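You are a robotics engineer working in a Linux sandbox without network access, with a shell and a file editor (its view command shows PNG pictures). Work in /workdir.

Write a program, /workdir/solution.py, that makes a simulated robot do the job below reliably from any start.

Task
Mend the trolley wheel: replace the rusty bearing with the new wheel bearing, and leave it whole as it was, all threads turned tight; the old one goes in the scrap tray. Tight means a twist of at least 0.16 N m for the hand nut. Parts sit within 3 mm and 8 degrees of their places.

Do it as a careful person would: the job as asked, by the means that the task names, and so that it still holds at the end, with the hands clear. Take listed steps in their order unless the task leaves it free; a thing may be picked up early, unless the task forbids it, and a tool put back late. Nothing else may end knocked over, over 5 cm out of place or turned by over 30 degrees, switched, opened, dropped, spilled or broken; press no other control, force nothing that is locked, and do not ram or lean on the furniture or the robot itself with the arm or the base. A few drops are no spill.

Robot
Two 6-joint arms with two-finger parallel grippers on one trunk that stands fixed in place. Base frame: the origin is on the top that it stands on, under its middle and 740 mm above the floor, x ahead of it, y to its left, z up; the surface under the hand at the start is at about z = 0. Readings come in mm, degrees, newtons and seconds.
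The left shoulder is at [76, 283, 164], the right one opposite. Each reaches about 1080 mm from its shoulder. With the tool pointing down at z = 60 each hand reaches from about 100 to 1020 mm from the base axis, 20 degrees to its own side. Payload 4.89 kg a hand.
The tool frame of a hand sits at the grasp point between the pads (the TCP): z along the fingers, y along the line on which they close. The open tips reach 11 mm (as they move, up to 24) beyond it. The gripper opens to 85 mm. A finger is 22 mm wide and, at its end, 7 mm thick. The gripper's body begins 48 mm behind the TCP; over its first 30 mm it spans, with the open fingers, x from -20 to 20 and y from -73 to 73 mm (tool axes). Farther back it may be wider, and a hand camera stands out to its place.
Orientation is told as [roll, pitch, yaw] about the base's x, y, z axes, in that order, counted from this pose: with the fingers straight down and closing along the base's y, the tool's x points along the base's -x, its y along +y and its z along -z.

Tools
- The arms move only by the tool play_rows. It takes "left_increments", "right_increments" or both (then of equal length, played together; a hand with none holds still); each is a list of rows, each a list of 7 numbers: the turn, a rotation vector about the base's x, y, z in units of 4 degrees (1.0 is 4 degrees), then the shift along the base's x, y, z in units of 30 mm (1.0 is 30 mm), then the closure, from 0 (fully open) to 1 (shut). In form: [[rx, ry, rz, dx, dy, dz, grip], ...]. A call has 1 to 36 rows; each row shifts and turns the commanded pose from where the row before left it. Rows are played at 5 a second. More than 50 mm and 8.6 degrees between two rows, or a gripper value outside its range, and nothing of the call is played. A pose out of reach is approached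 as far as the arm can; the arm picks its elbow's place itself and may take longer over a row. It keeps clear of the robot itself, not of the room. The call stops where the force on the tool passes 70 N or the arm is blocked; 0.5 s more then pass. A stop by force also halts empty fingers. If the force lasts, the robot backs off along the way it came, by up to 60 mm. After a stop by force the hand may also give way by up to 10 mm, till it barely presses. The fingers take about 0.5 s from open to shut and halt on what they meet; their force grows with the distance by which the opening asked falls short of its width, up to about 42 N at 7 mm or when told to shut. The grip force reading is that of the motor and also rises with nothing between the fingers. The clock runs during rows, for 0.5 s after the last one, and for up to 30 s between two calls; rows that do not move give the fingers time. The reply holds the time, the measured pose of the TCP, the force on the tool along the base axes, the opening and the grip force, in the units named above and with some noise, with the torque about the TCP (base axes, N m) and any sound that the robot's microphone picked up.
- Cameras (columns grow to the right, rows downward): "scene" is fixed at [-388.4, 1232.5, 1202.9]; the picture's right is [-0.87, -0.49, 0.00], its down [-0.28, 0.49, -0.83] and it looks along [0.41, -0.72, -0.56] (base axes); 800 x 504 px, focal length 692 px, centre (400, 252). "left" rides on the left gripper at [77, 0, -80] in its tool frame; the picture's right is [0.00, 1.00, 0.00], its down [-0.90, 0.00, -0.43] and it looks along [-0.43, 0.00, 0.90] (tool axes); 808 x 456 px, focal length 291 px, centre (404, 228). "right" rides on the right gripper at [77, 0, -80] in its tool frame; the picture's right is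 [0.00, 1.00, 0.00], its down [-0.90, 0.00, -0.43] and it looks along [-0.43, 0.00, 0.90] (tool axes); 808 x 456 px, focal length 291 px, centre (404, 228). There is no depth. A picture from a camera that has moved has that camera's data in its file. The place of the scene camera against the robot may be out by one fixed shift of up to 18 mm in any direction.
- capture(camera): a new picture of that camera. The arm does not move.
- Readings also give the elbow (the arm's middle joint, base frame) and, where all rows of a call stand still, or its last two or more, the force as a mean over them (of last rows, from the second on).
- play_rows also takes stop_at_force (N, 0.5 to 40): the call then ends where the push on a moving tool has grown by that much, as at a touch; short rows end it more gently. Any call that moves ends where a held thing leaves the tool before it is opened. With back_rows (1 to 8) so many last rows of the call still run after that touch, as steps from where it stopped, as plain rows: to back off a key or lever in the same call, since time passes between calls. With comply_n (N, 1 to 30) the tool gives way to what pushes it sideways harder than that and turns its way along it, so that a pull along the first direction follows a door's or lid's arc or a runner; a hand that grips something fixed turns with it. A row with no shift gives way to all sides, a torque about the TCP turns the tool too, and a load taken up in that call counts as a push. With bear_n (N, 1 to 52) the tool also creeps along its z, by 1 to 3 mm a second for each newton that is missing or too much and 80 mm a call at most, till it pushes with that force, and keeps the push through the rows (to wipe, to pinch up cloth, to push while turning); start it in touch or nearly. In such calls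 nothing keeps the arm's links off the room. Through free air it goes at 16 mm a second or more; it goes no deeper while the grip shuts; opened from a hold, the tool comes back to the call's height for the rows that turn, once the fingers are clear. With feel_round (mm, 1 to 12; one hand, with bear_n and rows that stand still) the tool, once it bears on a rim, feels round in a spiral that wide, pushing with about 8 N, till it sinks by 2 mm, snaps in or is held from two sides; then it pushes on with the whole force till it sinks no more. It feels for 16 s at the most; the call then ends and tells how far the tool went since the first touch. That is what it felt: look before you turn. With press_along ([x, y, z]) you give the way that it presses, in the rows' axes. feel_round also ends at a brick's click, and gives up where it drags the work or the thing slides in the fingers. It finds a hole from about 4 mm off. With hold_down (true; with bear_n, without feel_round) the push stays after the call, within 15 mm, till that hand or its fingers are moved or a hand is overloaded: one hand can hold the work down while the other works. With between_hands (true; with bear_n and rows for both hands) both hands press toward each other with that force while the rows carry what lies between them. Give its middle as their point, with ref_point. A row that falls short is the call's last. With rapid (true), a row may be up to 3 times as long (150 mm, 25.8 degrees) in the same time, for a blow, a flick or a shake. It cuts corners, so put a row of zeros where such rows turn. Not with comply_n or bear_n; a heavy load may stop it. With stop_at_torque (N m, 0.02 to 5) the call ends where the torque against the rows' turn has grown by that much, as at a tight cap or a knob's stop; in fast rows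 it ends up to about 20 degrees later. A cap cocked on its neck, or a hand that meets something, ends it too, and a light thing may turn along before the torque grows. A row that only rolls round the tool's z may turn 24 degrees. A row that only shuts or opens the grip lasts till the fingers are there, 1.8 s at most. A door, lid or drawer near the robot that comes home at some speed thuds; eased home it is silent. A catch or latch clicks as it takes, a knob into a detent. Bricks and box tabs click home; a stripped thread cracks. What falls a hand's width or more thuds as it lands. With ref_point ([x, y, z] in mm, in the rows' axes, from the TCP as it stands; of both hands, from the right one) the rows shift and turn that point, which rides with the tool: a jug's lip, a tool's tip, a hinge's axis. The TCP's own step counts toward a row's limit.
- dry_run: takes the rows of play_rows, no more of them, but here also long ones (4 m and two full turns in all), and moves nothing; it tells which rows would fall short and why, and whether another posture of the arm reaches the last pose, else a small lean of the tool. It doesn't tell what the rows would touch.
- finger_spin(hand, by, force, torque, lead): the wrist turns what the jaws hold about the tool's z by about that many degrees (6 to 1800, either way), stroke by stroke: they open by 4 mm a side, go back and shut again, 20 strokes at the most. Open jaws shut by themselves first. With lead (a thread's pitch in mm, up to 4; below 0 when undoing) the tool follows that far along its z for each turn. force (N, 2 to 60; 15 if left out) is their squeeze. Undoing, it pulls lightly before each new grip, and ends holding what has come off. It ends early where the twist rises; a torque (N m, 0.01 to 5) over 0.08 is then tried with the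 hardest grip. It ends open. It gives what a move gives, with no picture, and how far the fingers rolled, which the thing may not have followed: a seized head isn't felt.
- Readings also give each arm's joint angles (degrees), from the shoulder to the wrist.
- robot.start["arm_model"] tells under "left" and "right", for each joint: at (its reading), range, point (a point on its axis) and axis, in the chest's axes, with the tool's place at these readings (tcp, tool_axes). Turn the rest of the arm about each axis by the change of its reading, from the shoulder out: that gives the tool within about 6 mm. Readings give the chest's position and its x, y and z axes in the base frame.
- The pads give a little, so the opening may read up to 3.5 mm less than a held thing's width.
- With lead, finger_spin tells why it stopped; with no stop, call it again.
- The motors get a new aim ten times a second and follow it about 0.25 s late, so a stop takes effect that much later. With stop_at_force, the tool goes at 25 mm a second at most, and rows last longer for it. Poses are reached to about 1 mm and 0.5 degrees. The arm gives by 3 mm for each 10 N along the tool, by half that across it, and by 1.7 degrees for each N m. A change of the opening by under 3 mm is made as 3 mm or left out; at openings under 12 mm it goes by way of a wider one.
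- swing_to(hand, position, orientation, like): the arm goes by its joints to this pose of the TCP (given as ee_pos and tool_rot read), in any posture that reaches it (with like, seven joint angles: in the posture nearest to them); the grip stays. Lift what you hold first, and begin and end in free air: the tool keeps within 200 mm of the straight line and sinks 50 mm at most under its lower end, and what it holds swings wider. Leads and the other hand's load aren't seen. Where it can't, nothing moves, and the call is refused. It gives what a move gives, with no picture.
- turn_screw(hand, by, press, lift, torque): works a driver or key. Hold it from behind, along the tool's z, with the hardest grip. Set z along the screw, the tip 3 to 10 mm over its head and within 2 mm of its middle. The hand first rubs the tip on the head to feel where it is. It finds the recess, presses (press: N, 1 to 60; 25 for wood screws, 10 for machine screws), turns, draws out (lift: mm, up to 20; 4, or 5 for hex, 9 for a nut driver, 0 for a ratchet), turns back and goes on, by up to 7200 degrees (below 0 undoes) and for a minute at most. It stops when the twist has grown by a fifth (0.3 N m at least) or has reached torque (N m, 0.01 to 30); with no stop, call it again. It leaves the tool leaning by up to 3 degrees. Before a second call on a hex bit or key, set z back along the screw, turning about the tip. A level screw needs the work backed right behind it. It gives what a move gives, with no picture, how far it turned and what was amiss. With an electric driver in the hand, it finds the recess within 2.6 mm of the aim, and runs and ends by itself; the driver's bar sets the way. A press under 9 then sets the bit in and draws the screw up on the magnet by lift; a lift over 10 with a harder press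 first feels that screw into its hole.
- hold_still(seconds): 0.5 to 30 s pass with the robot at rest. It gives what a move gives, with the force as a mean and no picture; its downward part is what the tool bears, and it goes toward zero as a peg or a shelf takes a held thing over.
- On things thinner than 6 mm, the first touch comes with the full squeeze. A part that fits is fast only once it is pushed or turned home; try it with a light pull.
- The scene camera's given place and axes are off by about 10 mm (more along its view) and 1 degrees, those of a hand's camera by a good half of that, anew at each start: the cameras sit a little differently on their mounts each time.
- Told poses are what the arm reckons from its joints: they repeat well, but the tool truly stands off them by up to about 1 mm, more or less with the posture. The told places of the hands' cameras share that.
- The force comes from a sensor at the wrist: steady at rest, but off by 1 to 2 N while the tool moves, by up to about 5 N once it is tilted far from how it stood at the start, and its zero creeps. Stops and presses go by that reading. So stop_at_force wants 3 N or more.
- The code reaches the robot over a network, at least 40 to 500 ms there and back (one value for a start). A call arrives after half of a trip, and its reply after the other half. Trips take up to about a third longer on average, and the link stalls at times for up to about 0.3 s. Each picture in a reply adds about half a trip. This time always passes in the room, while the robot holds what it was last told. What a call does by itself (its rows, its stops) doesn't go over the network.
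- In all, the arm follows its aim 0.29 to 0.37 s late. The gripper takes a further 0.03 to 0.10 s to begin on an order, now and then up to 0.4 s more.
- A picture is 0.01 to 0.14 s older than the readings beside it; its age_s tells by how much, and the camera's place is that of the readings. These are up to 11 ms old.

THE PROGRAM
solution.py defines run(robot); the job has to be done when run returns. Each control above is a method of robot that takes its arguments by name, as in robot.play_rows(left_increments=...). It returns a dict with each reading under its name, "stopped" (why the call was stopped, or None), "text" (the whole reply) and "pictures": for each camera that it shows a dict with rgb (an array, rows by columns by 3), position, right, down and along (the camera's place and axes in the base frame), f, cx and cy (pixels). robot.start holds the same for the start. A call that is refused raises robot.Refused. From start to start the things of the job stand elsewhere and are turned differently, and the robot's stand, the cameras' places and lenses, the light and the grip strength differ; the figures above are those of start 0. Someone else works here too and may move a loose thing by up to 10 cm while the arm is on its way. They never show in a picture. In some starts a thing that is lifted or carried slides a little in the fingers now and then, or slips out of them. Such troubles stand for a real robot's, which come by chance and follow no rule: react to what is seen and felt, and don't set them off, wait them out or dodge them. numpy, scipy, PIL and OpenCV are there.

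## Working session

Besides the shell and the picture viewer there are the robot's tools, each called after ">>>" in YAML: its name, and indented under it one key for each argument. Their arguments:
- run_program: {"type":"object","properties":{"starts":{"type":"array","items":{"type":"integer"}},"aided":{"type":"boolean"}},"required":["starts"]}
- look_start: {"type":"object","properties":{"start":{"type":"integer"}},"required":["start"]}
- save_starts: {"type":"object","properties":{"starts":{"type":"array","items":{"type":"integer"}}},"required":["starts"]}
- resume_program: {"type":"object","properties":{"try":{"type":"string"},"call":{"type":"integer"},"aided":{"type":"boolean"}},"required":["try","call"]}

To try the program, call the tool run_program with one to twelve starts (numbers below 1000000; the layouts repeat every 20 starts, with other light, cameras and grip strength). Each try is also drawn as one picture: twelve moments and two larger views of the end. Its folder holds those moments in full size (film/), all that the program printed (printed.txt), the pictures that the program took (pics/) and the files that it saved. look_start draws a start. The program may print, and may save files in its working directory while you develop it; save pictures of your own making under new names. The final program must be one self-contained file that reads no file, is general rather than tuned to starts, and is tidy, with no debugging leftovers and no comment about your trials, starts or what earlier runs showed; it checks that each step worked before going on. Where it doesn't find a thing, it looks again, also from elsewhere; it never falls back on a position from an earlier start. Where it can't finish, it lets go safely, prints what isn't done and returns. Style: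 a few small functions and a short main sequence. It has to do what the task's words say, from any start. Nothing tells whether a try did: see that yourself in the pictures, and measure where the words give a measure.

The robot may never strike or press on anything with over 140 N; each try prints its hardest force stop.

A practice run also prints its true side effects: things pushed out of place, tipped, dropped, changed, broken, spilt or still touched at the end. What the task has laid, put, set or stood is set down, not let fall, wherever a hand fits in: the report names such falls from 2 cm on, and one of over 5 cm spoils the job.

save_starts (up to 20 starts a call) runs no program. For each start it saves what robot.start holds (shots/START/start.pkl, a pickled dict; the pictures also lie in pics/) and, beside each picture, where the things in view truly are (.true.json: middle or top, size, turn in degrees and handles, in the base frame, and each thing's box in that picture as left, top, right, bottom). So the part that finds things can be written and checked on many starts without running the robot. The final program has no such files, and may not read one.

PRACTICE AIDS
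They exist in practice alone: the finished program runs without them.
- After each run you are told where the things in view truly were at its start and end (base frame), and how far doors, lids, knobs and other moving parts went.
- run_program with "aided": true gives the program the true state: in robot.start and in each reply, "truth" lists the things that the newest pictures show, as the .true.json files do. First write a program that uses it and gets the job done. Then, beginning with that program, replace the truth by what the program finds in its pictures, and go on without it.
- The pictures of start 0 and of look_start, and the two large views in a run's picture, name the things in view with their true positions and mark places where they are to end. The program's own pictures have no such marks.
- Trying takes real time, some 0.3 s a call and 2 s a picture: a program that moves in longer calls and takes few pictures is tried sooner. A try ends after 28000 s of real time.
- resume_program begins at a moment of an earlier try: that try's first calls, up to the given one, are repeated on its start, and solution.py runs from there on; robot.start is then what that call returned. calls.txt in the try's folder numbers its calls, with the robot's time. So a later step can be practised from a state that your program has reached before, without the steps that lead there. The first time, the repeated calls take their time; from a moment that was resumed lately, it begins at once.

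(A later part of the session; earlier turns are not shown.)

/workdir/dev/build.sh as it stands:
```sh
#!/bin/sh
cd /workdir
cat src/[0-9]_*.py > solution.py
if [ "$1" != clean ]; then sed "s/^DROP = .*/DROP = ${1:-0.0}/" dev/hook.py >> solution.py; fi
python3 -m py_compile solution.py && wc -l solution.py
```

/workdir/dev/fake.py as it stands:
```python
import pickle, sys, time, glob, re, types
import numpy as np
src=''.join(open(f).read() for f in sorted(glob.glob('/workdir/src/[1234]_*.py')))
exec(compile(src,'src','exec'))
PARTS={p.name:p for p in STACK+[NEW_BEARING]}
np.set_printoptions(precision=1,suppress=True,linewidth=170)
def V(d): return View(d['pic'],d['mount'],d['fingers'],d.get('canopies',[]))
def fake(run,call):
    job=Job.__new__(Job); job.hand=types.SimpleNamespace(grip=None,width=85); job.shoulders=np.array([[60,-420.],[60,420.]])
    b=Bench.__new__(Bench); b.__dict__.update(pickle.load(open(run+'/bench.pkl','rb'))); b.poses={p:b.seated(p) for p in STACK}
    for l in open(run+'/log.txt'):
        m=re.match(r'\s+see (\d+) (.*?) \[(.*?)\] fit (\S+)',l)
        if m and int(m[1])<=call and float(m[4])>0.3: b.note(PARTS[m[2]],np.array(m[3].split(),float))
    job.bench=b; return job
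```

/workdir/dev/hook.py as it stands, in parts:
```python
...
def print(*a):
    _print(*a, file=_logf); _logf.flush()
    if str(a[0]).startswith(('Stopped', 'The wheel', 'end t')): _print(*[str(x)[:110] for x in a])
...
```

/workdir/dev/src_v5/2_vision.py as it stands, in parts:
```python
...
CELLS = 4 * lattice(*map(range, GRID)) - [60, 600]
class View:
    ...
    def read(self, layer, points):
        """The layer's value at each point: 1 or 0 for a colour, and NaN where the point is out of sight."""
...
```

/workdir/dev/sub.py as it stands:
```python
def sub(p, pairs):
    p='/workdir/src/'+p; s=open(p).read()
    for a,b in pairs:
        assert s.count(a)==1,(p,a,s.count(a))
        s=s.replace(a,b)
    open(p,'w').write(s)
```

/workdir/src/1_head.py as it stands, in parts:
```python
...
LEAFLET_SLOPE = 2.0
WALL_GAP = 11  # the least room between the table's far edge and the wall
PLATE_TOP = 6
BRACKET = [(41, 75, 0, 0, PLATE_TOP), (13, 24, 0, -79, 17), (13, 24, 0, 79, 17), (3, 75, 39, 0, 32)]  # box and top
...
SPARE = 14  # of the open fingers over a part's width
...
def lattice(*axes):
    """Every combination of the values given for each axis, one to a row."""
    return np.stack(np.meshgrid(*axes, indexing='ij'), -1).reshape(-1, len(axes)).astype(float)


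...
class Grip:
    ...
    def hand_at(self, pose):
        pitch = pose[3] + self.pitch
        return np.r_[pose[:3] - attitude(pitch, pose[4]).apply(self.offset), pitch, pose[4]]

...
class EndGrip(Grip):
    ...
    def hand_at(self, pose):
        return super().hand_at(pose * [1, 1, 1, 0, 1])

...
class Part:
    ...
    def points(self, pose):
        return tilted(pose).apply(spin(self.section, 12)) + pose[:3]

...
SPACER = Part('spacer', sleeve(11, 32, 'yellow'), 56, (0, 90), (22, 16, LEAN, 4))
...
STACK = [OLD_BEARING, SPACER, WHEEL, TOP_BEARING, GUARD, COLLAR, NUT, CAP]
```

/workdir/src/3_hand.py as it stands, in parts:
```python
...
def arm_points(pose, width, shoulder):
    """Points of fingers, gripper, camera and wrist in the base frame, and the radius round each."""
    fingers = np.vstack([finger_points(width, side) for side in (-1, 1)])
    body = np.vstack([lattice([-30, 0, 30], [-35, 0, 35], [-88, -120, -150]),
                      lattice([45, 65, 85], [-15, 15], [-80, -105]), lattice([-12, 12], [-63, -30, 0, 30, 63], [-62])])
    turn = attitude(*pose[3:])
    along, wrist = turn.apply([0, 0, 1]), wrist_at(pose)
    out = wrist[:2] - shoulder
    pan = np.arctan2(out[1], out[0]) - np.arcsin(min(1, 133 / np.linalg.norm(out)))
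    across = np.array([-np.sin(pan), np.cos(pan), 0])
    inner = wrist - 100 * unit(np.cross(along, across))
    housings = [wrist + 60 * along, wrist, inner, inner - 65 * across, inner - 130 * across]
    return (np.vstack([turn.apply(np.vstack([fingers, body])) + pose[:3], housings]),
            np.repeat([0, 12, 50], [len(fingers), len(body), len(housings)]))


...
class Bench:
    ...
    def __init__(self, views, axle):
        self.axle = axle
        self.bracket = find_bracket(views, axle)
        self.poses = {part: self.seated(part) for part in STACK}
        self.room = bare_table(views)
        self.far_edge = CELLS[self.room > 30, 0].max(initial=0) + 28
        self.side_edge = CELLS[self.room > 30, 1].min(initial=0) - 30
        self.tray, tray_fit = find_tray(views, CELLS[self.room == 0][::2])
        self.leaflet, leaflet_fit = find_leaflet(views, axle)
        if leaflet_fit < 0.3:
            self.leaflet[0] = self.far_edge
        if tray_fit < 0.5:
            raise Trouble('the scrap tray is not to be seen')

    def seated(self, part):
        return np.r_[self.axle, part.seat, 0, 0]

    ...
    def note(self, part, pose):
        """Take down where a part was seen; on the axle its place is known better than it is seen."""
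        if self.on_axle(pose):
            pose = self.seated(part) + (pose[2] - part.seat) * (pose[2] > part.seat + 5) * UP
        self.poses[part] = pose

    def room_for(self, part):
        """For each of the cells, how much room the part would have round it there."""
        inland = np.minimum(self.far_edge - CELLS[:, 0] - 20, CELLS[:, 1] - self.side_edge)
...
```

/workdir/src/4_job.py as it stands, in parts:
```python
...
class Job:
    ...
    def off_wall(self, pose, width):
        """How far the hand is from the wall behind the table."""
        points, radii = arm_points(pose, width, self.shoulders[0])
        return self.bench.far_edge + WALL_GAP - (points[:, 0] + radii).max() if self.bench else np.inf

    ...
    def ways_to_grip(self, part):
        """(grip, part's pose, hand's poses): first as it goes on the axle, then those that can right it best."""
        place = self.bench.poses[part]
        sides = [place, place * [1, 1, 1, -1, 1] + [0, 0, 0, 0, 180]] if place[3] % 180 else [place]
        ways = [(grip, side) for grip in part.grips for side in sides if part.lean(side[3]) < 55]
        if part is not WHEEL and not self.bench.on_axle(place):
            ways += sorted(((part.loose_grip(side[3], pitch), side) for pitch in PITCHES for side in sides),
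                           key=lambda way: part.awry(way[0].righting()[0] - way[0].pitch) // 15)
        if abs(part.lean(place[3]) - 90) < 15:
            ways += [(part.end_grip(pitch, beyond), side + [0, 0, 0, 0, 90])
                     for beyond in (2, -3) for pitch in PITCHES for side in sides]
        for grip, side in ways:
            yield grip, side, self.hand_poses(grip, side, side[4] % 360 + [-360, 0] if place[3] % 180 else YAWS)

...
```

```bash
cd /workdir && cp -r src dev/src_v6pre && python3 - <<'E'
import sys
sys.path.insert(0,'dev')
from sub import sub
sub('3_hand.py',[("""    body = np.vstack([lattice([-30, 0, 30], [-35, 0, 35], [-88, -120, -150]),
""","""    body = np.vstack([lattice([-30, 0, 30], [-35, 0, 35], [-88, -120, -150]), lattice([-43], [-12, 12], [-94, -120]),
""")])
sub('4_job.py',[("""        for grip, side in ways:
            yield grip, side,""","""        ways.sort(key=lambda way: (abs(self.missed[:, 3] - way[0].hand_at(way[1])[3]) < 5).sum() // 2)
        for grip, side in ways:
            yield grip, side,""")])
E
diff -r dev/src_v5 src; cat dev/roll.py; cat dev/hook.py | head -80; cat dev/troute.py
```

```text
diff -r dev/src_v5/1_head.py src/1_head.py
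137a138,150
> class EndGrip(Grip):
>     """A grip on the ends of a part that has rolled up against something. The hand's pitch does not tilt it."""
> 
>     def hand_at(self, pose):
>         return super().hand_at(pose * [1, 1, 1, 0, 1])
> 
>     def part_at(self, pose):
>         return np.r_[super().part_at(pose)[:3], 90, pose[4] + 90]
> 
>     def righting(self):
>         return [self.pitch + 90]
> 
> 
208a222,225
> 
>     def end_grip(self, hand_pitch, beyond):
>         """A grip on the part's ends, with the fingertips so far beyond its axis."""
>         return EndGrip(self, self.height, hand_pitch, np.array([0, 0, fingertip(self.height) - beyond]))
diff -r dev/src_v5/3_hand.py src/3_hand.py
89c89
<         self.opening = grip.width - 10
---
>         self.opening = max(grip.width - 10, 0)
110c110
<     body = np.vstack([lattice([-30, 0, 30], [-35, 0, 35], [-88, -120, -150]),
---
>     body = np.vstack([lattice([-30, 0, 30], [-35, 0, 35], [-88, -120, -150]), lattice([-43], [-12, 12], [-94, -120]),
170,173c170
<         """The top of whatever is within margin of each point, leaving out one part and maybe all on the axle.
< 
<         The wall behind the table has no top.
<         """
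---
>         """The top of whatever is within margin of each point, leaving out one part and maybe all on the axle."""
185,186c182
<                        slope * (self.off_leaflet(points) < margin + 10),
<                        np.where(points[:, 0] + margin > self.far_edge + WALL_GAP, np.inf, 0)], 0)
---
>                        slope * (self.off_leaflet(points) < margin + 10)], 0)
190,191c186,187
<         free = (spots[:, 0] < self.far_edge) & (spots[:, 1] > self.side_edge + 20)
<         free &= (self.off_leaflet(spots) > 15) & (apart(spots, self.axle) > 25)
---
>         free = (spots[:, 0] < self.far_edge) & (spots[:, 1] > self.side_edge + 20) & (apart(spots, self.axle) > 25)
>         free &= self.off_leaflet(spots) > (15 if part.colours[0] in ('grey', 'steel') else 4)  # its print is grey, too
diff -r dev/src_v5/4_job.py src/4_job.py
22a23,27
>     def off_wall(self, pose, width):
>         """How far the hand is from the wall behind the table."""
>         points, radii = arm_points(pose, width, self.shoulders[0])
>         return self.bench.far_edge + WALL_GAP - (points[:, 0] + radii).max() if self.bench else np.inf
> 
30,31c35,37
<             clear = sum(self.headroom(pose, grip.width + SPARE, margin, but=grip.part,
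<                                       axle=not self.bench.on_axle(place)) > 0 for margin in (2, 10, 22))
---
>             gap, aside = self.off_wall(pose, grip.width + SPARE), not self.bench.on_axle(place)
>             clear = sum(gap > margin and self.headroom(pose, grip.width + SPARE, margin, but=grip.part, axle=aside) > 0
>                         for margin in (2, 10, 22))
33c39
<                 clear += 2 * np.isfinite(self.headroom(pose, grip.width + SPARE, 30))  # well off the wall
---
>                 clear += 2 * (gap > 30)
43,47c49,53
<             flat = np.array(steps([pose * (1 - UP) for pose in (start, start, *via, goal)], 30))
<             height = np.array([15 - self.headroom(pose, hand.width, 25, WHEEL.height) for pose in flat])
<             if np.isinf(height).any() and not via:
<                 continue
<             height = maximum_filter(height.clip(max=350), 3)
---
>             ends = np.array([start, start, *via, goal]) * (1 - UP)
>             flat = np.array(steps(ends, 30))
>             flat[:, 0] -= [max(25 - self.off_wall(pose, hand.width), 0) for pose in flat]
>             flat = np.vstack([ends[0], flat, ends[-1]])
>             height = maximum_filter([15 - self.headroom(pose, hand.width, 25, WHEEL.height) for pose in flat], 3)
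85c91
<                 if self.headroom(pose, self.hand.width, 30) > 10:
---
>                 if self.headroom(pose, self.hand.width, 30) > 10 and self.off_wall(pose, self.hand.width) > 30:
145a152,155
>         if abs(part.lean(place[3]) - 90) < 15:
>             ways += [(part.end_grip(pitch, beyond), side + [0, 0, 0, 0, 90])
>                      for beyond in (2, -3) for pitch in PITCHES for side in sides]
>         ways.sort(key=lambda way: (abs(self.missed[:, 3] - way[0].hand_at(way[1])[3]) < 5).sum() // 2)

def _lay(job, part):
    """leave the part on its side in the open"""
    b = job.bench
    def step(job, part):
        if abs(part.lean(b.poses[part][3]) - 90) < 15: return
        if b.on_axle(b.poses[part]) or b.poses[part][3] not in (0, 180): take_off(job, part)
        place = b.poses[part]; g = part.loose_grip(place[3], 57)
        job.ways_to_grip = lambda p: iter([(g, b.poses[part], job.hand_poses(g, b.poses[part]))])
        try: job.pick_up(part)
        finally: del job.ways_to_grip
        g.righting = lambda: [-33]
        job.park()
    for _ in range(3): persist(job, step, part, 4)
    return abs(part.lean(b.poses[part][3]) - 90) < 15
def _against(job, part, kind, dice):
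    b, hand, r = job.bench, job.hand, part.radius
    def spots():
        for _ in range(40):
            if kind == 'leaf': place, x, y, n = b.leaflet, -0.62 * r - 1.5, dice.uniform(-205, 0), 180
            if kind == 'tray':
                n = dice.choice([0, 90, 180, 270]); place = b.tray + [0, 0, n]; x, y, n = (65 if n % 180 == 0 else 50) + r + 1, dice.uniform(-30, 30), 0
            if kind == 'bracket': place, x, y, n = b.bracket, -41 - r, dice.uniform(-50, 50), 180
            if kind == 'wall': place, x, y, n = np.array([b.far_edge, 0, 0]), 14 - r, dice.uniform(-480, -260), 180
            q = placed(np.array([[x, y, 0.]]), place[None])[0, 0]
            if all(apart(q, p) > o.radius + 45 for o, p in b.poses.items() if o is not part and not b.on_axle(p)) and (kind == 'tray' or b.off_tray(q) > 50): yield q, place[2] + n + dice.uniform(-8, 8)
    ways = job.ways_to_grip
    job.ways_to_grip = lambda p: (w for w in ways(p) if isinstance(w[0], EndGrip) and w[0].pitch in (57, 40, -40, -33))
    try: job.pick_up(part)
    finally: del job.ways_to_grip
    g = hand.grip
    for q, yaw in spots():
        for y in (yaw + 180 * (g.pitch < 0)) % 360 + np.array([-360, 0]):
            pose = g.hand_at(np.r_[q[:2], r + 1, 90, y])
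            if not -170 < y < 230 or job.off_wall(pose, 50) < -7 or job.headroom(pose - np.r_[attitude(g.pitch, y).apply([0, 0, 14]), 0, 0], 50, 2, but=part) < 0: continue
            if job.go([pose + np.r_[-30 * attitude(g.pitch, y).apply([0, 0, 1]), 0, 0]], HOVER) is not None:
                hand.feel_to(hand.pose - HOVER * UP, 4); hand.feel_to(pose, 4); hand.let_go(); b.poses[part] = g.part_at(pose)
                hand.move(pose + np.r_[-30 * attitude(g.pitch, y).apply([0, 0, 1]), 0, 0], pose + np.r_[-30 * attitude(g.pitch, y).apply([0, 0, 1]), 0, 0] + HOVER * UP)
                return True
    job.park()
def _roll_run(robot):
    job = Job(robot); get_ready(robot, job); b = job.bench
    dice = np.random.default_rng(int(robot.start['pictures']['right']['rgb'].sum()) % 9999); good = []
    order = STACK[:0:-1]
    try:
        for part in order: persist(job, take_off, part)
        other = [CAP, NUT, COLLAR, TOP_BEARING][dice.integers(4)]
        for part, kind in ((SPACER, 'leaf'), (SPACER, 'bracket'), (SPACER, 'wall')):
            print('== TEST', part.name, kind)
            if not _lay(job, part): print('== NOT LAID'); continue
            try: done = _against(job, part, kind, dice)
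            except Trouble as e: print('== NOT PLACED', e); job.recover(part, 1); continue
            if not done: print('== NO SPOT'); continue
            print('== PLACED', part.name, kind, b.poses[part])
            job.recover(part, 1)
            persist(job, take_off, part, 3); good.append(kind)
            print('== GOT', kind, b.poses[part])
        persist(job, refit, SPACER)
        print('The wheel test', good)
    except Trouble as e: print('Stopped', e, good)
    withdraw(job)
_run = _roll_run


# ---- development hook
import pickle as _pk, time as _time
np.set_printoptions(precision=1, suppress=True, linewidth=200)
_S = {'n': 0, 't': 0, 'drops': 0}
_print = print
_logf = open('log.txt', 'w')
DROP = 0.0
def print(*a):
    _print(*a, file=_logf); _logf.flush()
    if str(a[0]).startswith(('Stopped', 'The wheel', 'end t')): _print(*[str(x)[:110] for x in a])
def _txt(x):
    return x.name if isinstance(x, Part) else 'grip%.0f' % x.pitch if isinstance(x, Grip) else str(x) if isinstance(x, (int, float, np.ndarray)) and np.size(x) < 6 else '_'
def _wrap(cls, name, after=None, big=False):
    f = getattr(cls, name)
    def g(self, *a, **k):
        hand = self if isinstance(self, Hand) else self.hand
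        tag = name + '(' + ','.join(map(_txt, a[-3:])) + ')'
        if big: print('==', tag, 't', _S['t'], 'call', _S['n']); _S['tag'] = tag
        try: r = f(self, *a, **k)
        except Trouble as e:
            if not hasattr(e, 'told'): e.told = 1; print('  !!', tag, e, hand.pose, hand.width, 'call', _S['n'])
            raise
        if after: print('  ', tag, '->', after(self, hand, a, r))
        return r
    setattr(cls, name, g)
class _Rob:
    def __init__(s, r): s.r = r; s.start = r.start; s.Refused = r.Refused; s.dice = np.random.default_rng(int(r.start['pictures']['right']['rgb'].sum()) % 100000)
    def __getattr__(s, n):
        def call(**k):
            _S['n'] += 1; hand = _S.get('hand'); rows = k.get('right_increments')
            if n == 'play_rows' and hand and hand.grip and len(k) == 1 and len(rows) > 3 and hand.pose[2] > 30 and not (hand.grip.part is NUT and abs(rows[0][2]) > 0.5 and abs(rows[0][3]) + abs(rows[0][4]) < 0.01) and s.dice.random() < DROP * (0.5 if _S['t'] - _S.get('last drop', -99) < 150 else 1):
                i = int(s.dice.integers(0, len(rows) - 1)); _S['drops'] += 1; _S['last drop'] = _S['t']
                print('  ** DROP', hand.grip.part.name, 'row', i, 'of', len(rows), 'from', hand.pose)
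                s.r.play_rows(right_increments=rows[:i] + [r[:6] + [1 - (hand.width + 4) / 85] for r in rows[i:i + 4]]); _S['n'] += 1
                k = {'right_increments': [[0] * 6 + [rows[0][6]]]}
            r = getattr(s.r, n)(**k); _S['last'] = r
            if 'time' in r: _S['t'] = r['time']; _S['read'] = r
            if n != 'dry_run':
                for l in r['text'].splitlines():
                    if not l.startswith(('time', 'stops so far', 'left_', 'right_', 'chest', 'right joints allow', 'left joints allow', 'head pan')) and 'as much as was asked' not in l and n != 'capture': print('      >>', _S['n'], l[:200])
            elif 'every row' not in r['text']: print('      dry:', r['text'][:120].replace('\n', ' '))
            return r
        return call
_look = Hand.look
def _l(self, canopies):
    v = _look(self, canopies); t = _S['last'].get('truth'); _S['truth'] = t
    screens = [self.turn.apply(finger_points(self.width, side)) + self.pose[:3] for side in (-1, 1)]
    if self.grip: screens.append(self.grip.part.points(self.grip.part_at(self.pose)))
    _pk.dump({'pic': v.picture, 'fingers': screens, 'canopies': canopies, 'mount': v.mount.copy(), 'truth': t, 'pose': self.pose, 'width': self.width, 'tag': _S.get('tag'), 'n': _S['n']}, open('v%04d.pkl' % _S['n'], 'wb'))
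    return v
Hand.look = _l
_sighting = sighting
def sighting(views, part, poses, witnesses=1):
    t0 = _time.process_time(); pose, fit = _sighting(views, part, poses, witnesses); note = ''
    c = [o for o in _S.get('truth') or [] if 'tilt' in o]
    if c:
        o = min(c, key=lambda o: np.linalg.norm(o['centre'] - pose[:3])); note = '| %s err %s tilt %s' % (o['name'], pose[:3] - o['centre'], o['tilt'])
    print('   see', _S['n'], part.name, pose, 'fit %.2f' % fit, 'v%d' % len(views), '%.1fs' % (_time.process_time() - t0), note)
    return pose, fit
def _gb(job, hand, a, r):
    b = job.bench; _S['hand'] = hand
    _pk.dump(b.__dict__ | {'poses': None}, open('bench.pkl', 'wb'))
    return b.axle, 'mount', hand.mount, 'bracket', b.bracket, 'tray', b.tray, 'leaf', b.leaflet, 'edge', b.far_edge
_st = lambda j, h, a, r: '%s %s w %s F %s' % (r, h.pose, h.width, _S['read']['right_ft_force'])
for _n in ('pick_up', 'put_on', 'set_down', 'search', 'recover'): _wrap(Job, _n, big=True)
_wrap(Job, 'map_bench', _gb); _wrap(Job, 'spot_tray', lambda j, h, a, r: j.bench.tray); _wrap(Job, 'approach', lambda j, h, a, r: (_txt(r[0]), r[0] is a[0].grip, h.pose))
_wrap(Hand, 'feel_to', _st); _wrap(Hand, 'close', _st); _wrap(Hand, 'move')
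_wrap(Job, 'tighten', lambda j, h, a, r: 'z %.1f T %.2f' % (h.pose[2], h.twist))
_run = run
def run(robot):
    _run(_Rob(robot)); print('end t', _S['t'], 'calls', _S['n'], 'test drops', _S['drops'], 'cpu %.0f' % _time.process_time())
exec(open('/workdir/dev/fake.py').read())
job=fake('runs/050_start17',519); job.missed=np.empty((0,5)); b=job.bench; dice=np.random.default_rng(0)
h=job.hand; h.width=46
def rnd():
    while True:
        p=np.r_[dice.uniform(380,640),dice.uniform(-480,-100),dice.uniform(90,200),dice.choice(PITCHES),dice.uniform(-165,225)]
        if job.off_wall(p,46)>2 and job.headroom(p,46,10)>0: return p
worst=[];low=[];zs=[]
for k in range(150):
    h.pose,g=rnd(),rnd()
    for skip in (0,1):
        c=[skip]
        def can(r): c[0]-=1; return c[0]<0
        h.can_reach=can
        legs=job.route(g,g); P=steps([h.pose,*np.vstack(legs)],8)
        worst.append(min(job.off_wall(p,46) for p in P)-min(job.off_wall(h.pose,46),job.off_wall(g,46),25))
        low.append(min(job.headroom(p,46,5) for p in P)); zs.append(max(p[2] for p in P))
print('nearer to the wall than allowed by',np.sort(worst)[:5],'least headroom',np.sort(low)[:5],'top',np.percentile(zs,[50,90,100]))
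```

```bash
cd /workdir && dev/build.sh && python3 dev/troute.py && cat dev/roll.py >> solution.py && python3 -m py_compile solution.py && ls runs | tail -5
```

```text
1205 solution.py
nearer to the wall than allowed by [-0.4 -0.4 -0.4 -0.4 -0.4] least headroom [15. 15. 15. 15. 15.] top [171.8 229.6 301.8]
051_start1
051_start17
051_start18
051_start5
052_start5
```

>>> run_program:
  starts: [1,5,17,18]
  aided: true

```text
start 1: the program ran to its end; ended at 891 s after 507 calls; force stops 0; side effects: none; picture: runs/053_start1/film.png
truly, at the start (base frame, mm): wheel bearing middle [391.0, -49.0, 10.0], turned 136.0 degrees; wheel bearing middle [354.0, 82.0, 98.0], turned -90.0 degrees; thread guard middle [354.0, 82.0, 32.0], turned -90.0 degrees; thread guard middle [354.0, 82.0, 113.0], turned -90.0 degrees; spoked wheel middle [354.0, 82.0, 72.0], turned -90.0 degrees; axle collar middle [354.0, 82.0, 123.0], turned -90.0 degrees; hand nut middle [354.0, 82.0, 135.0], turned -90.0 degrees; hub cap middle [354.0, 82.0, 156.0], turned -90.0 degrees; scrap tray top [260.0, -102.0, 4.0], turned 37.0 degrees; leaflet middle [567.0, 0.0, 133.0], turned -83.0 degrees; light switch rocker middle [736.0, 600.0, 453.0], turned to 7.0 degrees (shut -7.0, open 7.0); scrap tray middle [260.0, -102.0, 15.0], turned 37.0 degrees
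truly, at the end (base frame, mm): wheel bearing middle [391.0, -49.0, 10.0], turned 136.0 degrees; wheel bearing middle [332.0, 253.0, 10.0], turned -90.0 degrees; thread guard middle [354.0, 82.0, 32.0], turned -90.0 degrees; thread guard middle [437.0, -344.0, 6.0], turned -90.0 degrees; spacer tube middle [739.0, -288.0, 9.0], turned 0.0 degrees; spoked wheel middle [153.0, 113.0, 27.0], turned -90.0 degrees; hand nut middle [382.0, -240.0, 8.0], turned -163.0 degrees; hub cap middle [378.0, -156.0, 10.0], turned -90.0 degrees; rusty bearing middle [354.0, 82.0, 47.0], turned -90.0 degrees; scrap tray top [260.0, -102.0, 4.0], turned 37.0 degrees; leaflet middle [567.0, 0.0, 133.0], turned -83.0 degrees
truly, parts that move: light switch rocker turns from -7 (shut) to 7 (open) degrees: 7 at the start, 7 to 7 on the way, 7 at the end
Stopped the spacer is out of reach ['leaf', 'bracket']
end t 890.6 calls 507 test drops 0 cpu 51

start 5: the program ran to its end; ended at 814 s after 499 calls; force stops 0; side effects: none; picture: runs/053_start5/film.png
truly, at the start (base frame, mm): wheel bearing middle [186.0, -180.0, 10.0], turned 53.0 degrees; thread guard middle [304.0, 82.0, 113.0], turned -90.0 degrees; spoked wheel middle [304.0, 82.0, 72.0], turned -90.0 degrees; axle collar middle [304.0, 82.0, 123.0], turned -90.0 degrees; hand nut middle [304.0, 82.0, 135.0], turned -90.0 degrees; hub cap middle [304.0, 82.0, 156.0], turned -90.0 degrees; scrap tray top [456.0, -131.0, 4.0], turned -3.0 degrees; leaflet middle [552.0, 147.0, 133.0], turned -90.0 degrees; scrap tray middle [456.0, -131.0, 15.0], turned -3.0 degrees
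truly, at the end (base frame, mm): wheel bearing middle [186.0, -180.0, 10.0], turned 53.0 degrees; wheel bearing middle [184.0, -25.0, 10.0], turned -90.0 degrees; thread guard middle [304.0, 82.0, 32.0], turned -90.0 degrees; thread guard middle [140.0, 111.0, 6.0], turned -90.0 degrees; spacer tube middle [689.0, -407.0, 9.0], turned 0.0 degrees; spoked wheel middle [418.0, -292.0, 27.0], turned -90.0 degrees; axle collar middle [351.0, 236.0, 5.0], turned -90.0 degrees; hand nut middle [315.0, -124.0, 8.0], turned -142.0 degrees; hub cap middle [255.0, -65.0, 10.0], turned -75.0 degrees; rusty bearing middle [304.0, 82.0, 47.0], turned -90.0 degrees; scrap tray top [456.0, -131.0, 4.0], turned -3.0 degrees; scrap tray middle [456.0, -131.0, 15.0], turned -3.0 degrees
Stopped the spacer is out of reach ['leaf', 'bracket']
end t 814.1 calls 499 test drops 0 cpu 47

start 17: the program ran to its end; ended at 810 s after 466 calls; force stops 0; side effects: none; picture: runs/053_start17/film.png
truly, at the start (base frame, mm): thread guard middle [254.0, 82.0, 113.0], turned -90.0 degrees; spoked wheel middle [254.0, 82.0, 72.0], turned -90.0 degrees; hand nut middle [254.0, 82.0, 135.0], turned -90.0 degrees; hub cap middle [254.0, 82.0, 156.0], turned -90.0 degrees; scrap tray top [314.0, -66.0, 4.0], turned -166.0 degrees; leaflet middle [507.0, 144.0, 133.0], turned -92.0 degrees; scrap tray middle [314.0, -66.0, 15.0], turned -166.0 degrees
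truly, at the end (base frame, mm): thread guard middle [254.0, 82.0, 32.0], turned -90.0 degrees; thread guard middle [108.0, 121.0, 6.0], turned -90.0 degrees; spacer tube middle [253.0, 82.0, 72.0], turned -93.0 degrees; spoked wheel middle [385.0, -215.0, 27.0], turned -90.0 degrees; hand nut middle [309.0, 229.0, 8.0], turned -149.0 degrees; hub cap middle [181.0, -75.0, 10.0], turned -80.0 degrees; rusty bearing middle [254.0, 82.0, 47.0], turned -91.0 degrees; scrap tray top [314.0, -66.0, 4.0], turned -166.0 degrees; scrap tray middle [314.0, -66.0, 15.0], turned -166.0 degrees; leaflet middle [507.0, 144.0, 133.0], turned -92.0 degrees
The wheel test []
end t 809.6 calls 466 test drops 0 cpu 43

start 18: the program ran to its end; ended at 1041 s after 582 calls; force stops 0; side effects: none; picture: runs/053_start18/film.png
truly, at the start (base frame, mm): wheel bearing middle [299.0, -266.0, 10.0], turned -143.0 degrees; wheel bearing middle [354.0, -18.0, 98.0], turned -90.0 degrees; thread guard middle [354.0, -18.0, 32.0], turned -90.0 degrees; thread guard middle [354.0, -18.0, 113.0], turned -90.0 degrees; spoked wheel middle [354.0, -18.0, 72.0], turned -90.0 degrees; axle collar middle [354.0, -18.0, 123.0], turned -90.0 degrees; hand nut middle [354.0, -18.0, 135.0], turned -90.0 degrees; hub cap middle [354.0, -18.0, 156.0], turned -90.0 degrees; rusty bearing middle [354.0, -18.0, 47.0], turned -90.0 degrees; scrap tray top [414.0, -298.0, 4.0], turned -115.0 degrees; leaflet middle [582.0, 61.0, 133.0], turned -80.0 degrees; scrap tray middle [414.0, -298.0, 15.0], turned -115.0 degrees
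truly, at the end (base frame, mm): 
Stopped the spacer is out of reach ['leaf', 'bracket']
end t 1041.2 calls 582 test drops 0 cpu 56
```

```bash
cd /workdir; for s in 1 5 17 18; do echo "--- $s"; grep -E "^== (TEST|PLACED|NO|GOT)|!!" runs/053_start$s/log.txt | cut -c1-170; done
```

```text
--- 1
== TEST spacer leaf
== PLACED spacer leaf [ 472.4 -125.4   12.    90.    88.2]
== GOT leaf [ 547.8 -315.9   11.    90.   179.7]
== TEST spacer bracket
== PLACED spacer bracket [301.5  56.8  12.   90.   95.7]
== GOT bracket [ 548.6 -315.7   11.    90.   359.2]
== TEST spacer wall
== PLACED spacer wall [ 735.  -288.7   12.    90.    87. ]
  !! approach(spacer) the spacer is out of reach [ 660.4 -364.2  116.4  -45.2   44.9] 46.1 call 425
  !! approach(spacer) the spacer is out of reach [ 660.5 -364.3  117.3  -44.7   44.9] 46.1 call 456
  !! approach(spacer) the spacer is out of reach [ 660.  -365.3  117.3  -45.1   44.9] 46.1 call 503
--- 5
== TEST spacer leaf
== PLACED spacer leaf [448.5 -15.8  12.   90.   92.3]
== GOT leaf [372.8 -35.7  11.   90.    0.2]
== TEST spacer bracket
== PLACED spacer bracket [252.3 106.8  12.   90.   82.7]
== GOT bracket [368.4 -36.7  11.   90.  179.4]
== TEST spacer wall
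== PLACED spacer wall [ 687.  -406.8   12.    90.    95.8]
  !! approach(spacer) the spacer is out of reach [ 611.9 -327.7  117.7   44.9  134.5] 46.0 call 416
  !! approach(spacer) the spacer is out of reach [ 610.9 -328.6  117.4   45.   135.5] 46.0 call 455
  !! approach(spacer) the spacer is out of reach [ 611.5 -329.2  117.5   45.   134.9] 46.0 call 495
--- 17
  !! feel_to([180.  -76.   14.9   0.    0. ],3) the hub cap is not in the fingers [180.2 -75.7  41.3   0.    0.1] 18.5 call 52
== TEST spacer leaf
  !! approach(spacer) the spacer is out of reach [ 504.3 -151.   211.7    0.1  105.2] 35.7 call 304
== NOT PLACED the spacer is out of reach
== TEST spacer bracket
  !! approach(spacer) the spacer is out of reach [ 504.7 -151.5  210.4    0.1  105.1] 35.7 call 347
== NOT PLACED the spacer is out of reach
== TEST spacer wall
  !! approach(spacer) the spacer is out of reach [ 504.8 -151.   211.2    0.2  105. ] 35.7 call 391
== NOT PLACED the spacer is out of reach
--- 18
== TEST spacer leaf
== PLACED spacer leaf [ 505.2 -120.4   12.    90.    95.4]
  !! pick_up(spacer) something is in the way of the fingers at the spacer [ 487.  -122.1   49.4   57.2  185.2] 46.5 call 280
  !! pick_up(spacer) something is in the way of the fingers at the spacer [ 486.4 -122.3   50.7   57.4  184.6] 46.5 call 323
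== GOT leaf [ 544.3 -313.9   11.    90.   177.9]
== TEST spacer bracket
== PLACED spacer bracket [301.8 -30.2  12.   90.   84.7]
== GOT bracket [ 544.7 -313.3   11.    90.   181.2]
== TEST spacer wall
== PLACED spacer wall [ 731.  -459.6   12.    90.    83.3]
  !! approach(spacer) the spacer is out of reach [ 653.4 -379.8  117.9   44.9  134.7] 46.5 call 500
  !! approach(spacer) the spacer is out of reach [ 654.  -381.5  117.7   44.8  134.8] 46.5 call 539
  !! approach(spacer) the spacer is out of reach [ 653.8 -382.5  117.6   45.2  134.8] 46.5 call 578
```

View /workdir/runs/053_start5/film.png

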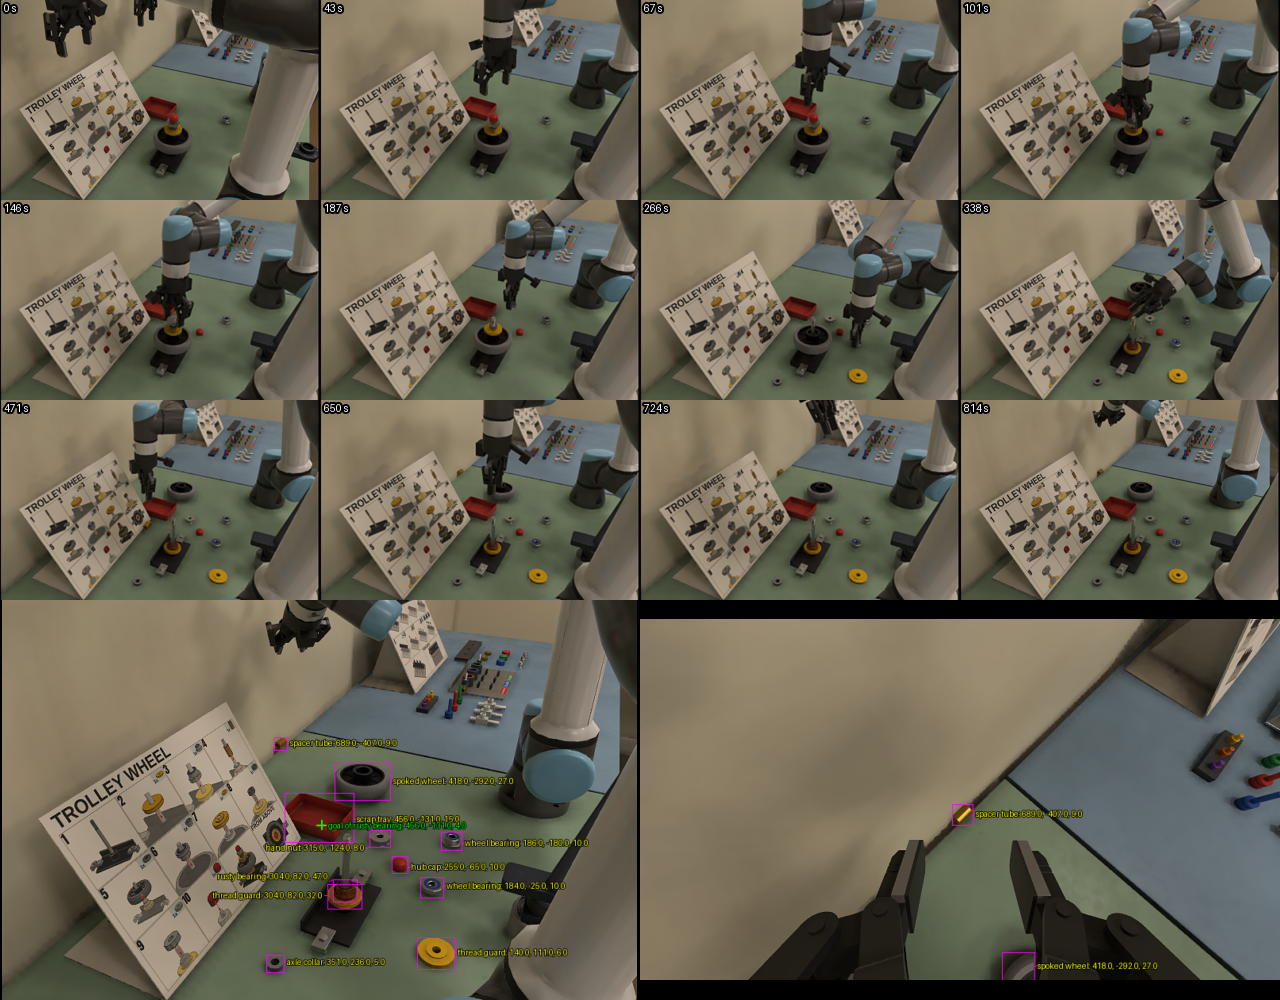

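```bash
cd /workdir && for s in 1 5 18; do echo "--- $s"; grep -E "map_bench" runs/053_start$s/log.txt | cut -c1-330 | sed 's/.*edge/edge/'; awk '/== TEST spacer wall/{f=1} f' runs/053_start$s/log.txt | grep -E "feel_to|see|PLACED|dry" | cut -c1-190 | head -24; done; cat dev/fake.py
```

```text
--- 1
edge', np.float64(732.0))
   see 374 spacer [ 548.4 -315.2   11.    90.    -0.5] fit 0.63 v1 0.1s | spacer tube err [-0.6 -0.2  0. ] tilt 90
   feel_to([ 548.3 -326.9   29.1  -33.    89.2],4) -> False [ 547.3 -326.8   28.7  -32.9   89.2] w 46.1 F [1.9, 0.7, 3.1]
   see 376 spacer [ 547.4 -316.4   11.    90.     4.5] fit 0.60 v1 0.0s | spacer tube err [-1.6 -1.4  0. ] tilt 90
   feel_to([ 547.3 -326.8   43.7  -32.9   89.2],14) -> False [ 546.8 -326.8   43.2  -33.    88.9] w 31.7 F [2.7, 0.9, 1.4]
   feel_to([ 706.9 -287.8   55.2  -32.6   -3. ],4) -> False [ 706.9 -287.7   55.3  -32.7   -3. ] w 31.7 F [-0.5, -1.2, -0.1]
   feel_to([ 723.3 -288.1   30.1  -33.    -3. ],4) -> False [ 723.1 -288.3   30.2  -33.1   -3.2] w 31.7 F [-0.4, -1.1, -1.2]
== PLACED spacer wall [ 735.  -288.7   12.    90.    87. ]
   feel_to([ 707.8 -287.3  185.5  -32.7   -3. ],10) -> False [ 707.7 -287.5  185.4  -32.7   -3. ] w 46.1 F [-0.5, -1.6, -0.2]
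   see 413 spacer [375.4  89.1  17.   90.   65.4] fit 0.44 v7 1.7s | thread guard err [ 21.4   7.1 -15. ] tilt 180
   see 422 spacer [374.3  77.   17.   90.  260.9] fit 0.31 v3 0.4s | thread guard err [ 20.3  -5.  -15. ] tilt 180
   see 422 spacer [0. 0. 0. 0. 0.] fit 0.00 v3 0.0s | spoked wheel err [-153. -113.  -27.] tilt 0
   see 422 spacer [ 735.7 -289.1   11.    90.   271.2] fit 0.54 v7 1.7s | thread guard err [298.7  54.9   5. ] tilt 0
   see 425 spacer [ 736.1 -290.5   11.    90.   265.3] fit 0.59 v1 0.2s | spacer tube err [-2.9 -2.5  2. ] tilt 90
   see 425 spacer [0. 0. 0. 0. 0.] fit 0.00 v1 0.0s | spoked wheel err [-153. -113.  -27.] tilt 0
   feel_to([ 660.4 -364.1  181.5  -45.2   44.9],10) -> False [ 660.3 -364.1  181.9  -45.2   44.9] w 46.1 F [2.2, -0.6, 1.9]
   see 452 spacer [ 735.9 -289.6   11.    90.   270.6] fit 0.54 v7 1.5s | thread guard err [298.9  54.4   5. ] tilt 0
   see 456 spacer [ 736.9 -290.3   11.    90.    86.7] fit 0.61 v1 0.2s | spacer tube err [-2.1 -2.3  2. ] tilt 90
   see 456 spacer [0. 0. 0. 0. 0.] fit 0.00 v1 0.0s | spoked wheel err [-153. -113.  -27.] tilt 0
   feel_to([ 660.5 -364.3  182.3  -44.7   44.9],10) -> False [ 660.2 -364.1  181.7  -44.7   44.9] w 46.1 F [1.9, -0.4, 1.3]
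   see 482 spacer [ 441.9 -326.8   16.     0.    -9. ] fit 0.45 v7 1.7s | thread guard err [ 4.9 17.2 10. ] tilt 0
   see 491 spacer [ 450.2 -334.4   16.     0.   -25.9] fit 0.21 v3 0.4s | thread guard err [13.2  9.6 10. ] tilt 0
   see 491 spacer [0. 0. 0. 0. 0.] fit 0.00 v3 0.0s | spoked wheel err [-153. -113.  -27.] tilt 0
   see 491 spacer [375.8  83.1  17.   90.   55. ] fit 0.37 v7 1.5s | thread guard err [ 21.8   1.1 -15. ] tilt 180
   see 500 spacer [373.6  86.3  22.    0.  -11.7] fit 0.27 v3 0.4s | thread guard err [ 19.6   4.3 -10. ] tilt 180
--- 5
edge', np.float64(684.0))
      dry: right hand would fall short: row 19, 20, 21, 22, 23, 24, 25, 26, 27, 28, 29, 30, 31, 32 (row 19: joint 6 at its end (1 i
      dry: right hand would fall short: row 13, 14, 15, 16, 17, 18, 19, 20, 21, 22 (row 13: joint 6 at its end (1 is at the shoulde
   see 365 spacer [368.4 -36.5  11.   90.  179.2] fit 0.65 v1 0.2s | spacer tube err [0.4 0.5 0. ] tilt 90
   feel_to([368.5 -24.8  29.1 -33.  -90.6],4) -> False [368.9 -25.   28.7 -32.9 -90.5] w 46.0 F [0.4, -0.3, -0.3]
   see 367 spacer [369.  -35.8  11.   90.  184.4] fit 0.63 v1 0.0s | spacer tube err [1.  1.2 0. ] tilt 90
   feel_to([368.8 -25.   43.8 -32.9 -90.5],14) -> False [368.3 -25.5  43.9 -32.7 -90.3] w 31.6 F [0.4, -0.4, -2.1]
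   feel_to([ 659.  -409.3   54.9  -32.9    5.6],4) -> False [ 658.7 -409.    55.   -33.     5.6] w 31.6 F [0.1, 0.6, -0.6]
   feel_to([ 675.3 -407.9   30.1  -33.     5.8],4) -> False [ 675.9 -408.    29.6  -32.9    6.2] w 31.6 F [-0.1, 1.0, -0.5]
== PLACED spacer wall [ 687.  -406.8   12.    90.    95.8]
   feel_to([ 659.1 -409.8  185.2  -32.9    5.7],10) -> False [ 658.9 -409.3  186.2  -32.9    5.7] w 46.0 F [0.0, 0.8, -0.3]
   see 403 spacer [ 686.1 -402.5   11.    90.   279.3] fit 0.71 v7 1.7s | spacer tube err [-2.9  4.5  2. ] tilt 90
      dry: right hand would fall short: row 29 (row 29: joint 6 at its end (1 is at the shoulder); short by 1.0 mm and 5.0 degrees;
      dry: right hand would fall short: row 20 (row 20: joint 6 at its end (1 is at the shoulder); short by 1.0 mm and 5.0 degrees;
      dry: right hand would fall short: row 30 (row 30: joint 6 at its end (1 is at the shoulder); short by 1.0 mm and 5.0 degrees;
      dry: right hand would fall short: row 21 (row 21: joint 6 at its end (1 is at the shoulder); short by 1.0 mm and 5.0 degrees;
   see 416 spacer [ 690.2 -406.9   11.    90.   270.2] fit 0.63 v3 0.5s | spacer tube err [1.2 0.1 2. ] tilt 90
   see 416 spacer [0. 0. 0. 0. 0.] fit 0.00 v3 0.0s | thread guard err [-140. -111.   -6.] tilt 0
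   feel_to([ 612.  -327.8  182.7   44.9  134.5],10) -> False [ 611.3 -328.1  182.3   44.9  134.5] w 46.0 F [-0.1, 0.1, -1.0]
   see 442 spacer [ 686.2 -403.7   11.    90.   269.8] fit 0.75 v7 1.6s | spacer tube err [-2.8  3.3  2. ] tilt 90
      dry: right hand would fall short: row 29 (row 29: joint 6 at its end (1 is at the shoulder); short by 1.0 mm and 5.0 degrees;
      dry: right hand would fall short: row 21 (row 21: joint 6 at its end (1 is at the shoulder); short by 1.0 mm and 5.0 degrees;
      dry: right hand would fall short: row 30 (row 30: joint 6 at its end (1 is at the shoulder); short by 1.0 mm and 6.0 degrees;
      dry: right hand would fall short: row 22 (row 22: joint 6 at its end (1 is at the shoulder); short by 1.0 mm and 6.0 degrees;
   see 455 spacer [ 689.4 -406.7   11.    90.    91.4] fit 0.64 v3 0.5s | spacer tube err [0.4 0.3 2. ] tilt 90
--- 18
edge', np.float64(728.0))
   see 449 spacer [ 545.  -313.6   11.    90.   358.6] fit 0.58 v1 0.1s 
   feel_to([ 545.3 -325.3   29.1  -33.    91.2],4) -> False [ 544.9 -325.    29.5  -33.1   91. ] w 46.5 F [2.7, -0.8, 1.4]
   see 451 spacer [ 544.5 -309.3   11.    90.   363.1] fit 0.54 v1 0.0s 
   feel_to([ 544.8 -325.    44.6  -33.    91. ],14) -> False [ 544.6 -324.8   43.7  -33.    91. ] w 31.5 F [2.1, -0.5, 0.0]
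   feel_to([ 702.5 -456.5   55.1  -33.2   -7. ],4) -> False [ 703.5 -456.4   55.2  -33.    -6.6] w 31.5 F [1.8, -0.6, 1.2]
   feel_to([ 719.4 -458.2   30.1  -33.    -6.7],4) -> False [ 718.8 -458.    30.3  -33.1   -6.6] w 31.5 F [1.6, -0.6, 1.6]
== PLACED spacer wall [ 731.  -459.6   12.    90.    83.3]
   feel_to([ 703.2 -456.3  185.2  -33.2   -7. ],10) -> False [ 703.  -456.4  184.8  -33.1   -6.6] w 46.5 F [1.8, -0.6, 1.4]
   see 487 spacer [ 728.8 -455.1   11.    90.   271.4] fit 0.55 v7 1.7s 
      dry: right hand would fall short: row 24, 25, 26, 27, 29 (row 24: joint 6 at its end (1 is at the shoulder); short by 1.0 mm 
      dry: right hand would fall short: row 17, 18, 19, 20, 22 (row 17: joint 6 at its end (1 is at the shoulder); short by 11.0 mm
      dry: right hand would fall short: row 25, 26, 27, 28, 30 (row 25: joint 6 at its end (1 is at the shoulder); short by 1.0 mm 
      dry: right hand would fall short: row 17, 18, 19, 20, 21, 23 (row 17: joint 6 at its end (1 is at the shoulder); short by 18.
   see 500 spacer [ 730.5 -459.5   11.    90.   261.4] fit 0.58 v3 0.5s 
   see 500 spacer [0. 0. 0. 0. 0.] fit 0.00 v3 0.0s 
   feel_to([ 653.4 -379.9  182.9   44.9  134.7],10) -> False [ 653.4 -380.1  182.2   44.9  134.8] w 46.5 F [2.4, -0.1, 0.4]
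   see 526 spacer [ 729.2 -455.9   11.    90.   270. ] fit 0.58 v7 1.7s 
      dry: right hand would fall short: row 24, 25, 26, 27, 29 (row 24: joint 6 at its end (1 is at the shoulder); short by 1.0 mm 
      dry: right hand would fall short: row 17, 18, 19, 20, 22 (row 17: joint 6 at its end (1 is at the shoulder); short by 11.0 mm
      dry: right hand would fall short: row 25, 26, 27, 28, 30 (row 25: joint 6 at its end (1 is at the shoulder); short by 1.0 mm 
      dry: right hand would fall short: row 17, 18, 19, 20, 21, 23 (row 17: joint 6 at its end (1 is at the shoulder); short by 18.
   see 539 spacer [ 730.2 -459.2   11.    90.    81.7] fit 0.59 v3 0.5s 
   see 539 spacer [0. 0. 0. 0. 0.] fit 0.00 v3 0.0s 
   feel_to([ 654.  -381.5  182.7   44.8  134.8],10) -> False [ 653.9 -381.6  182.4   44.7  134.8] w 46.5 F [2.1, 0.0, 0.7]
import pickle, sys, time, glob, re, types
import numpy as np
src=''.join(open(f).read() for f in sorted(glob.glob('/workdir/src/[1234]_*.py')))
exec(compile(src,'src','exec'))
PARTS={p.name:p for p in STACK+[NEW_BEARING]}
np.set_printoptions(precision=1,suppress=True,linewidth=170)
def V(d): return View(d['pic'],d['mount'],d['fingers'],d.get('canopies',[]))
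def fake(run,call):
    job=Job.__new__(Job); job.hand=types.SimpleNamespace(grip=None,width=85); job.shoulders=np.array([[60,-420.],[60,420.]])
    b=Bench.__new__(Bench); b.__dict__.update(pickle.load(open(run+'/bench.pkl','rb'))); b.poses={p:b.seated(p) for p in STACK}
    for l in open(run+'/log.txt'):
        m=re.match(r'\s+see (\d+) (.*?) \[(.*?)\] fit (\S+)',l)
        if m and int(m[1])<=call and float(m[4])>0.3: b.note(PARTS[m[2]],np.array(m[3].split(),float))
    job.bench=b; return job
```

```bash
cd /workdir && python3 - <<'E'
import sys
sys.path.insert(0,'dev')
from sub import sub
sub('1_head.py',[("""WALL_GAP = 11  # the least room between the table's far edge and the wall
""","""WALL_GAP = (11, 18)  # the least and the most room between the table's far edge and the wall
""")])
sub('3_hand.py',[("""        self.side_edge = CELLS""","""        self.wall = self.far_edge + WALL_GAP[0]
        self.side_edge = CELLS"""),
("""        self.poses[part] = pose

""","""        self.poses[part] = pose
        self.wall = np.clip(part.points(pose)[:, 0].max() - 1, self.wall, self.far_edge + WALL_GAP[1])  # lies beyond it

""")])
sub('4_job.py',[("self.bench.far_edge + WALL_GAP - (points","self.bench.wall - (points")])
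E
grep -n WALL_GAP src/*.py
cat > dev/twall.py <<'E'
exec(open('/workdir/dev/fake.py').read().replace("b.poses={p:b.seated(p) for p in STACK}","b.poses={p:b.seated(p) for p in STACK}; b.wall=b.far_edge+11"))
for run,call in (('runs/053_start1',425),('runs/053_start1',456),('runs/053_start5',416),('runs/053_start5',455),('runs/053_start18',500),('runs/053_start18',539)):
    job=fake(run,call); job.missed=np.empty((0,5)); b=job.bench
    print(run,b.poses[SPACER],'edge',b.far_edge,'wall',b.wall)
    for g,side,poses in job.ways_to_grip(SPACER):
        for p in poses: print('   ',type(g).__name__,g.pitch,g.offset,p,'gap %.1f'%job.off_wall(p,g.width+SPARE))
E
python3 dev/twall.py
```

```text
src/1_head.py:23:WALL_GAP = (11, 18)  # the least and the most room between the table's far edge and the wall
src/3_hand.py:140:        self.wall = self.far_edge + WALL_GAP[0]
src/3_hand.py:208:        self.wall = np.clip(part.points(pose)[:, 0].max() - 1, self.wall, self.far_edge + WALL_GAP[1])  # lies beyond it
runs/053_start1 [ 736.1 -290.5   11.    90.   265.3] edge 732.0 wall 747.3740273930791
    EndGrip -33 [ 0.   0.  26.5] [ 721.7 -289.3   33.3  -33.    -4.7] gap 2.2
    EndGrip -33 [ 0.   0.  26.5] [ 721.7 -289.3   33.3  -33.   355.3] gap 2.2
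    EndGrip -40 [ 0.   0.  26.5] [ 719.1 -289.1   31.3  -40.    -4.7] gap 3.5
    EndGrip -40 [ 0.   0.  26.5] [ 719.1 -289.1   31.3  -40.   355.3] gap 3.5
runs/053_start1 [ 736.9 -290.3   11.    90.    86.7] edge 732.0 wall 747.8027844141074
    EndGrip -33 [ 0.   0.  26.5] [ 722.5 -289.5   33.3  -33.    -3.3] gap 2.6
    EndGrip -33 [ 0.   0.  26.5] [ 722.5 -289.5   33.3  -33.   356.7] gap 2.6
    EndGrip -40 [ 0.   0.  26.5] [ 719.9 -289.3   31.3  -40.    -3.3] gap 3.8
    EndGrip -40 [ 0.   0.  26.5] [ 719.9 -289.3   31.3  -40.   356.7] gap 3.8
runs/053_start5 [ 690.2 -406.9   11.    90.   270.2] edge 684.0 wall 700.2557834068793
    EndGrip -33 [ 0.   0.  26.5] [ 675.7 -407.    33.3  -33.     0.2] gap 3.3
    EndGrip -33 [ 0.   0.  26.5] [ 675.7 -407.    33.3  -33.  -359.8] gap 3.3
    EndGrip -40 [ 0.   0.  26.5] [ 673.1 -407.    31.3  -40.     0.2] gap 4.6
    EndGrip -40 [ 0.   0.  26.5] [ 673.1 -407.    31.3  -40.  -359.8] gap 4.6
runs/053_start5 [ 689.4 -406.7   11.    90.    91.4] edge 684.0 wall 700.2557834068793
    EndGrip -33 [ 0.   0.  26.5] [ 675.  -407.1   33.3  -33.     1.4] gap 3.5
    EndGrip -33 [ 0.   0.  26.5] [ 675.  -407.1   33.3  -33.  -358.6] gap 3.5
    EndGrip -40 [ 0.   0.  26.5] [ 672.3 -407.1   31.3  -40.     1.4] gap 4.8
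    EndGrip -40 [ 0.   0.  26.5] [ 672.3 -407.1   31.3  -40.  -358.6] gap 4.8
runs/053_start18 [ 730.5 -459.5   11.    90.   261.4] edge 728.0 wall 742.7688856866164
    EndGrip -40 [ 0.   0.  26.5] [ 713.6 -456.9   31.3  -40.    -8.6] gap 2.5
    EndGrip -40 [ 0.   0.  26.5] [ 713.6 -456.9   31.3  -40.   351.4] gap 2.5
runs/053_start18 [ 730.2 -459.2   11.    90.    81.7] edge 728.0 wall 742.7688856866164
    EndGrip -40 [ 0.   0.  26.5] [ 713.3 -456.7   31.3  -40.    -8.3] gap 2.9
    EndGrip -40 [ 0.   0.  26.5] [ 713.3 -456.7   31.3  -40.   351.7] gap 2.9
```

```bash
cd /workdir && python3 - <<'E'
import sys
sys.path.insert(0,'dev')
from sub import sub
sub('3_hand.py',[("""        self.wall = np.clip(part.points(pose)[:, 0].max() - 1, self.wall, self.far_edge + WALL_GAP[1])  # lies beyond it
""","""        farthest = part.points(pose)[:, 0].max() - 1  # the wall can be no nearer than that
        self.wall = np.clip(farthest, self.wall, self.far_edge + WALL_GAP[1])
""")])
E
dev/build.sh && sed "s/((SPACER, 'leaf'), (SPACER, 'bracket'), (SPACER, 'wall'))/((SPACER, 'wall'), (SPACER, 'wall'))/; s/job.off_wall(pose, 50) < -7/job.off_wall(pose, 50) - (b.wall - b.far_edge - 11) < -7/" dev/roll.py >> solution.py && python3 -m py_compile solution.py
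```

```text
1208 solution.py
```

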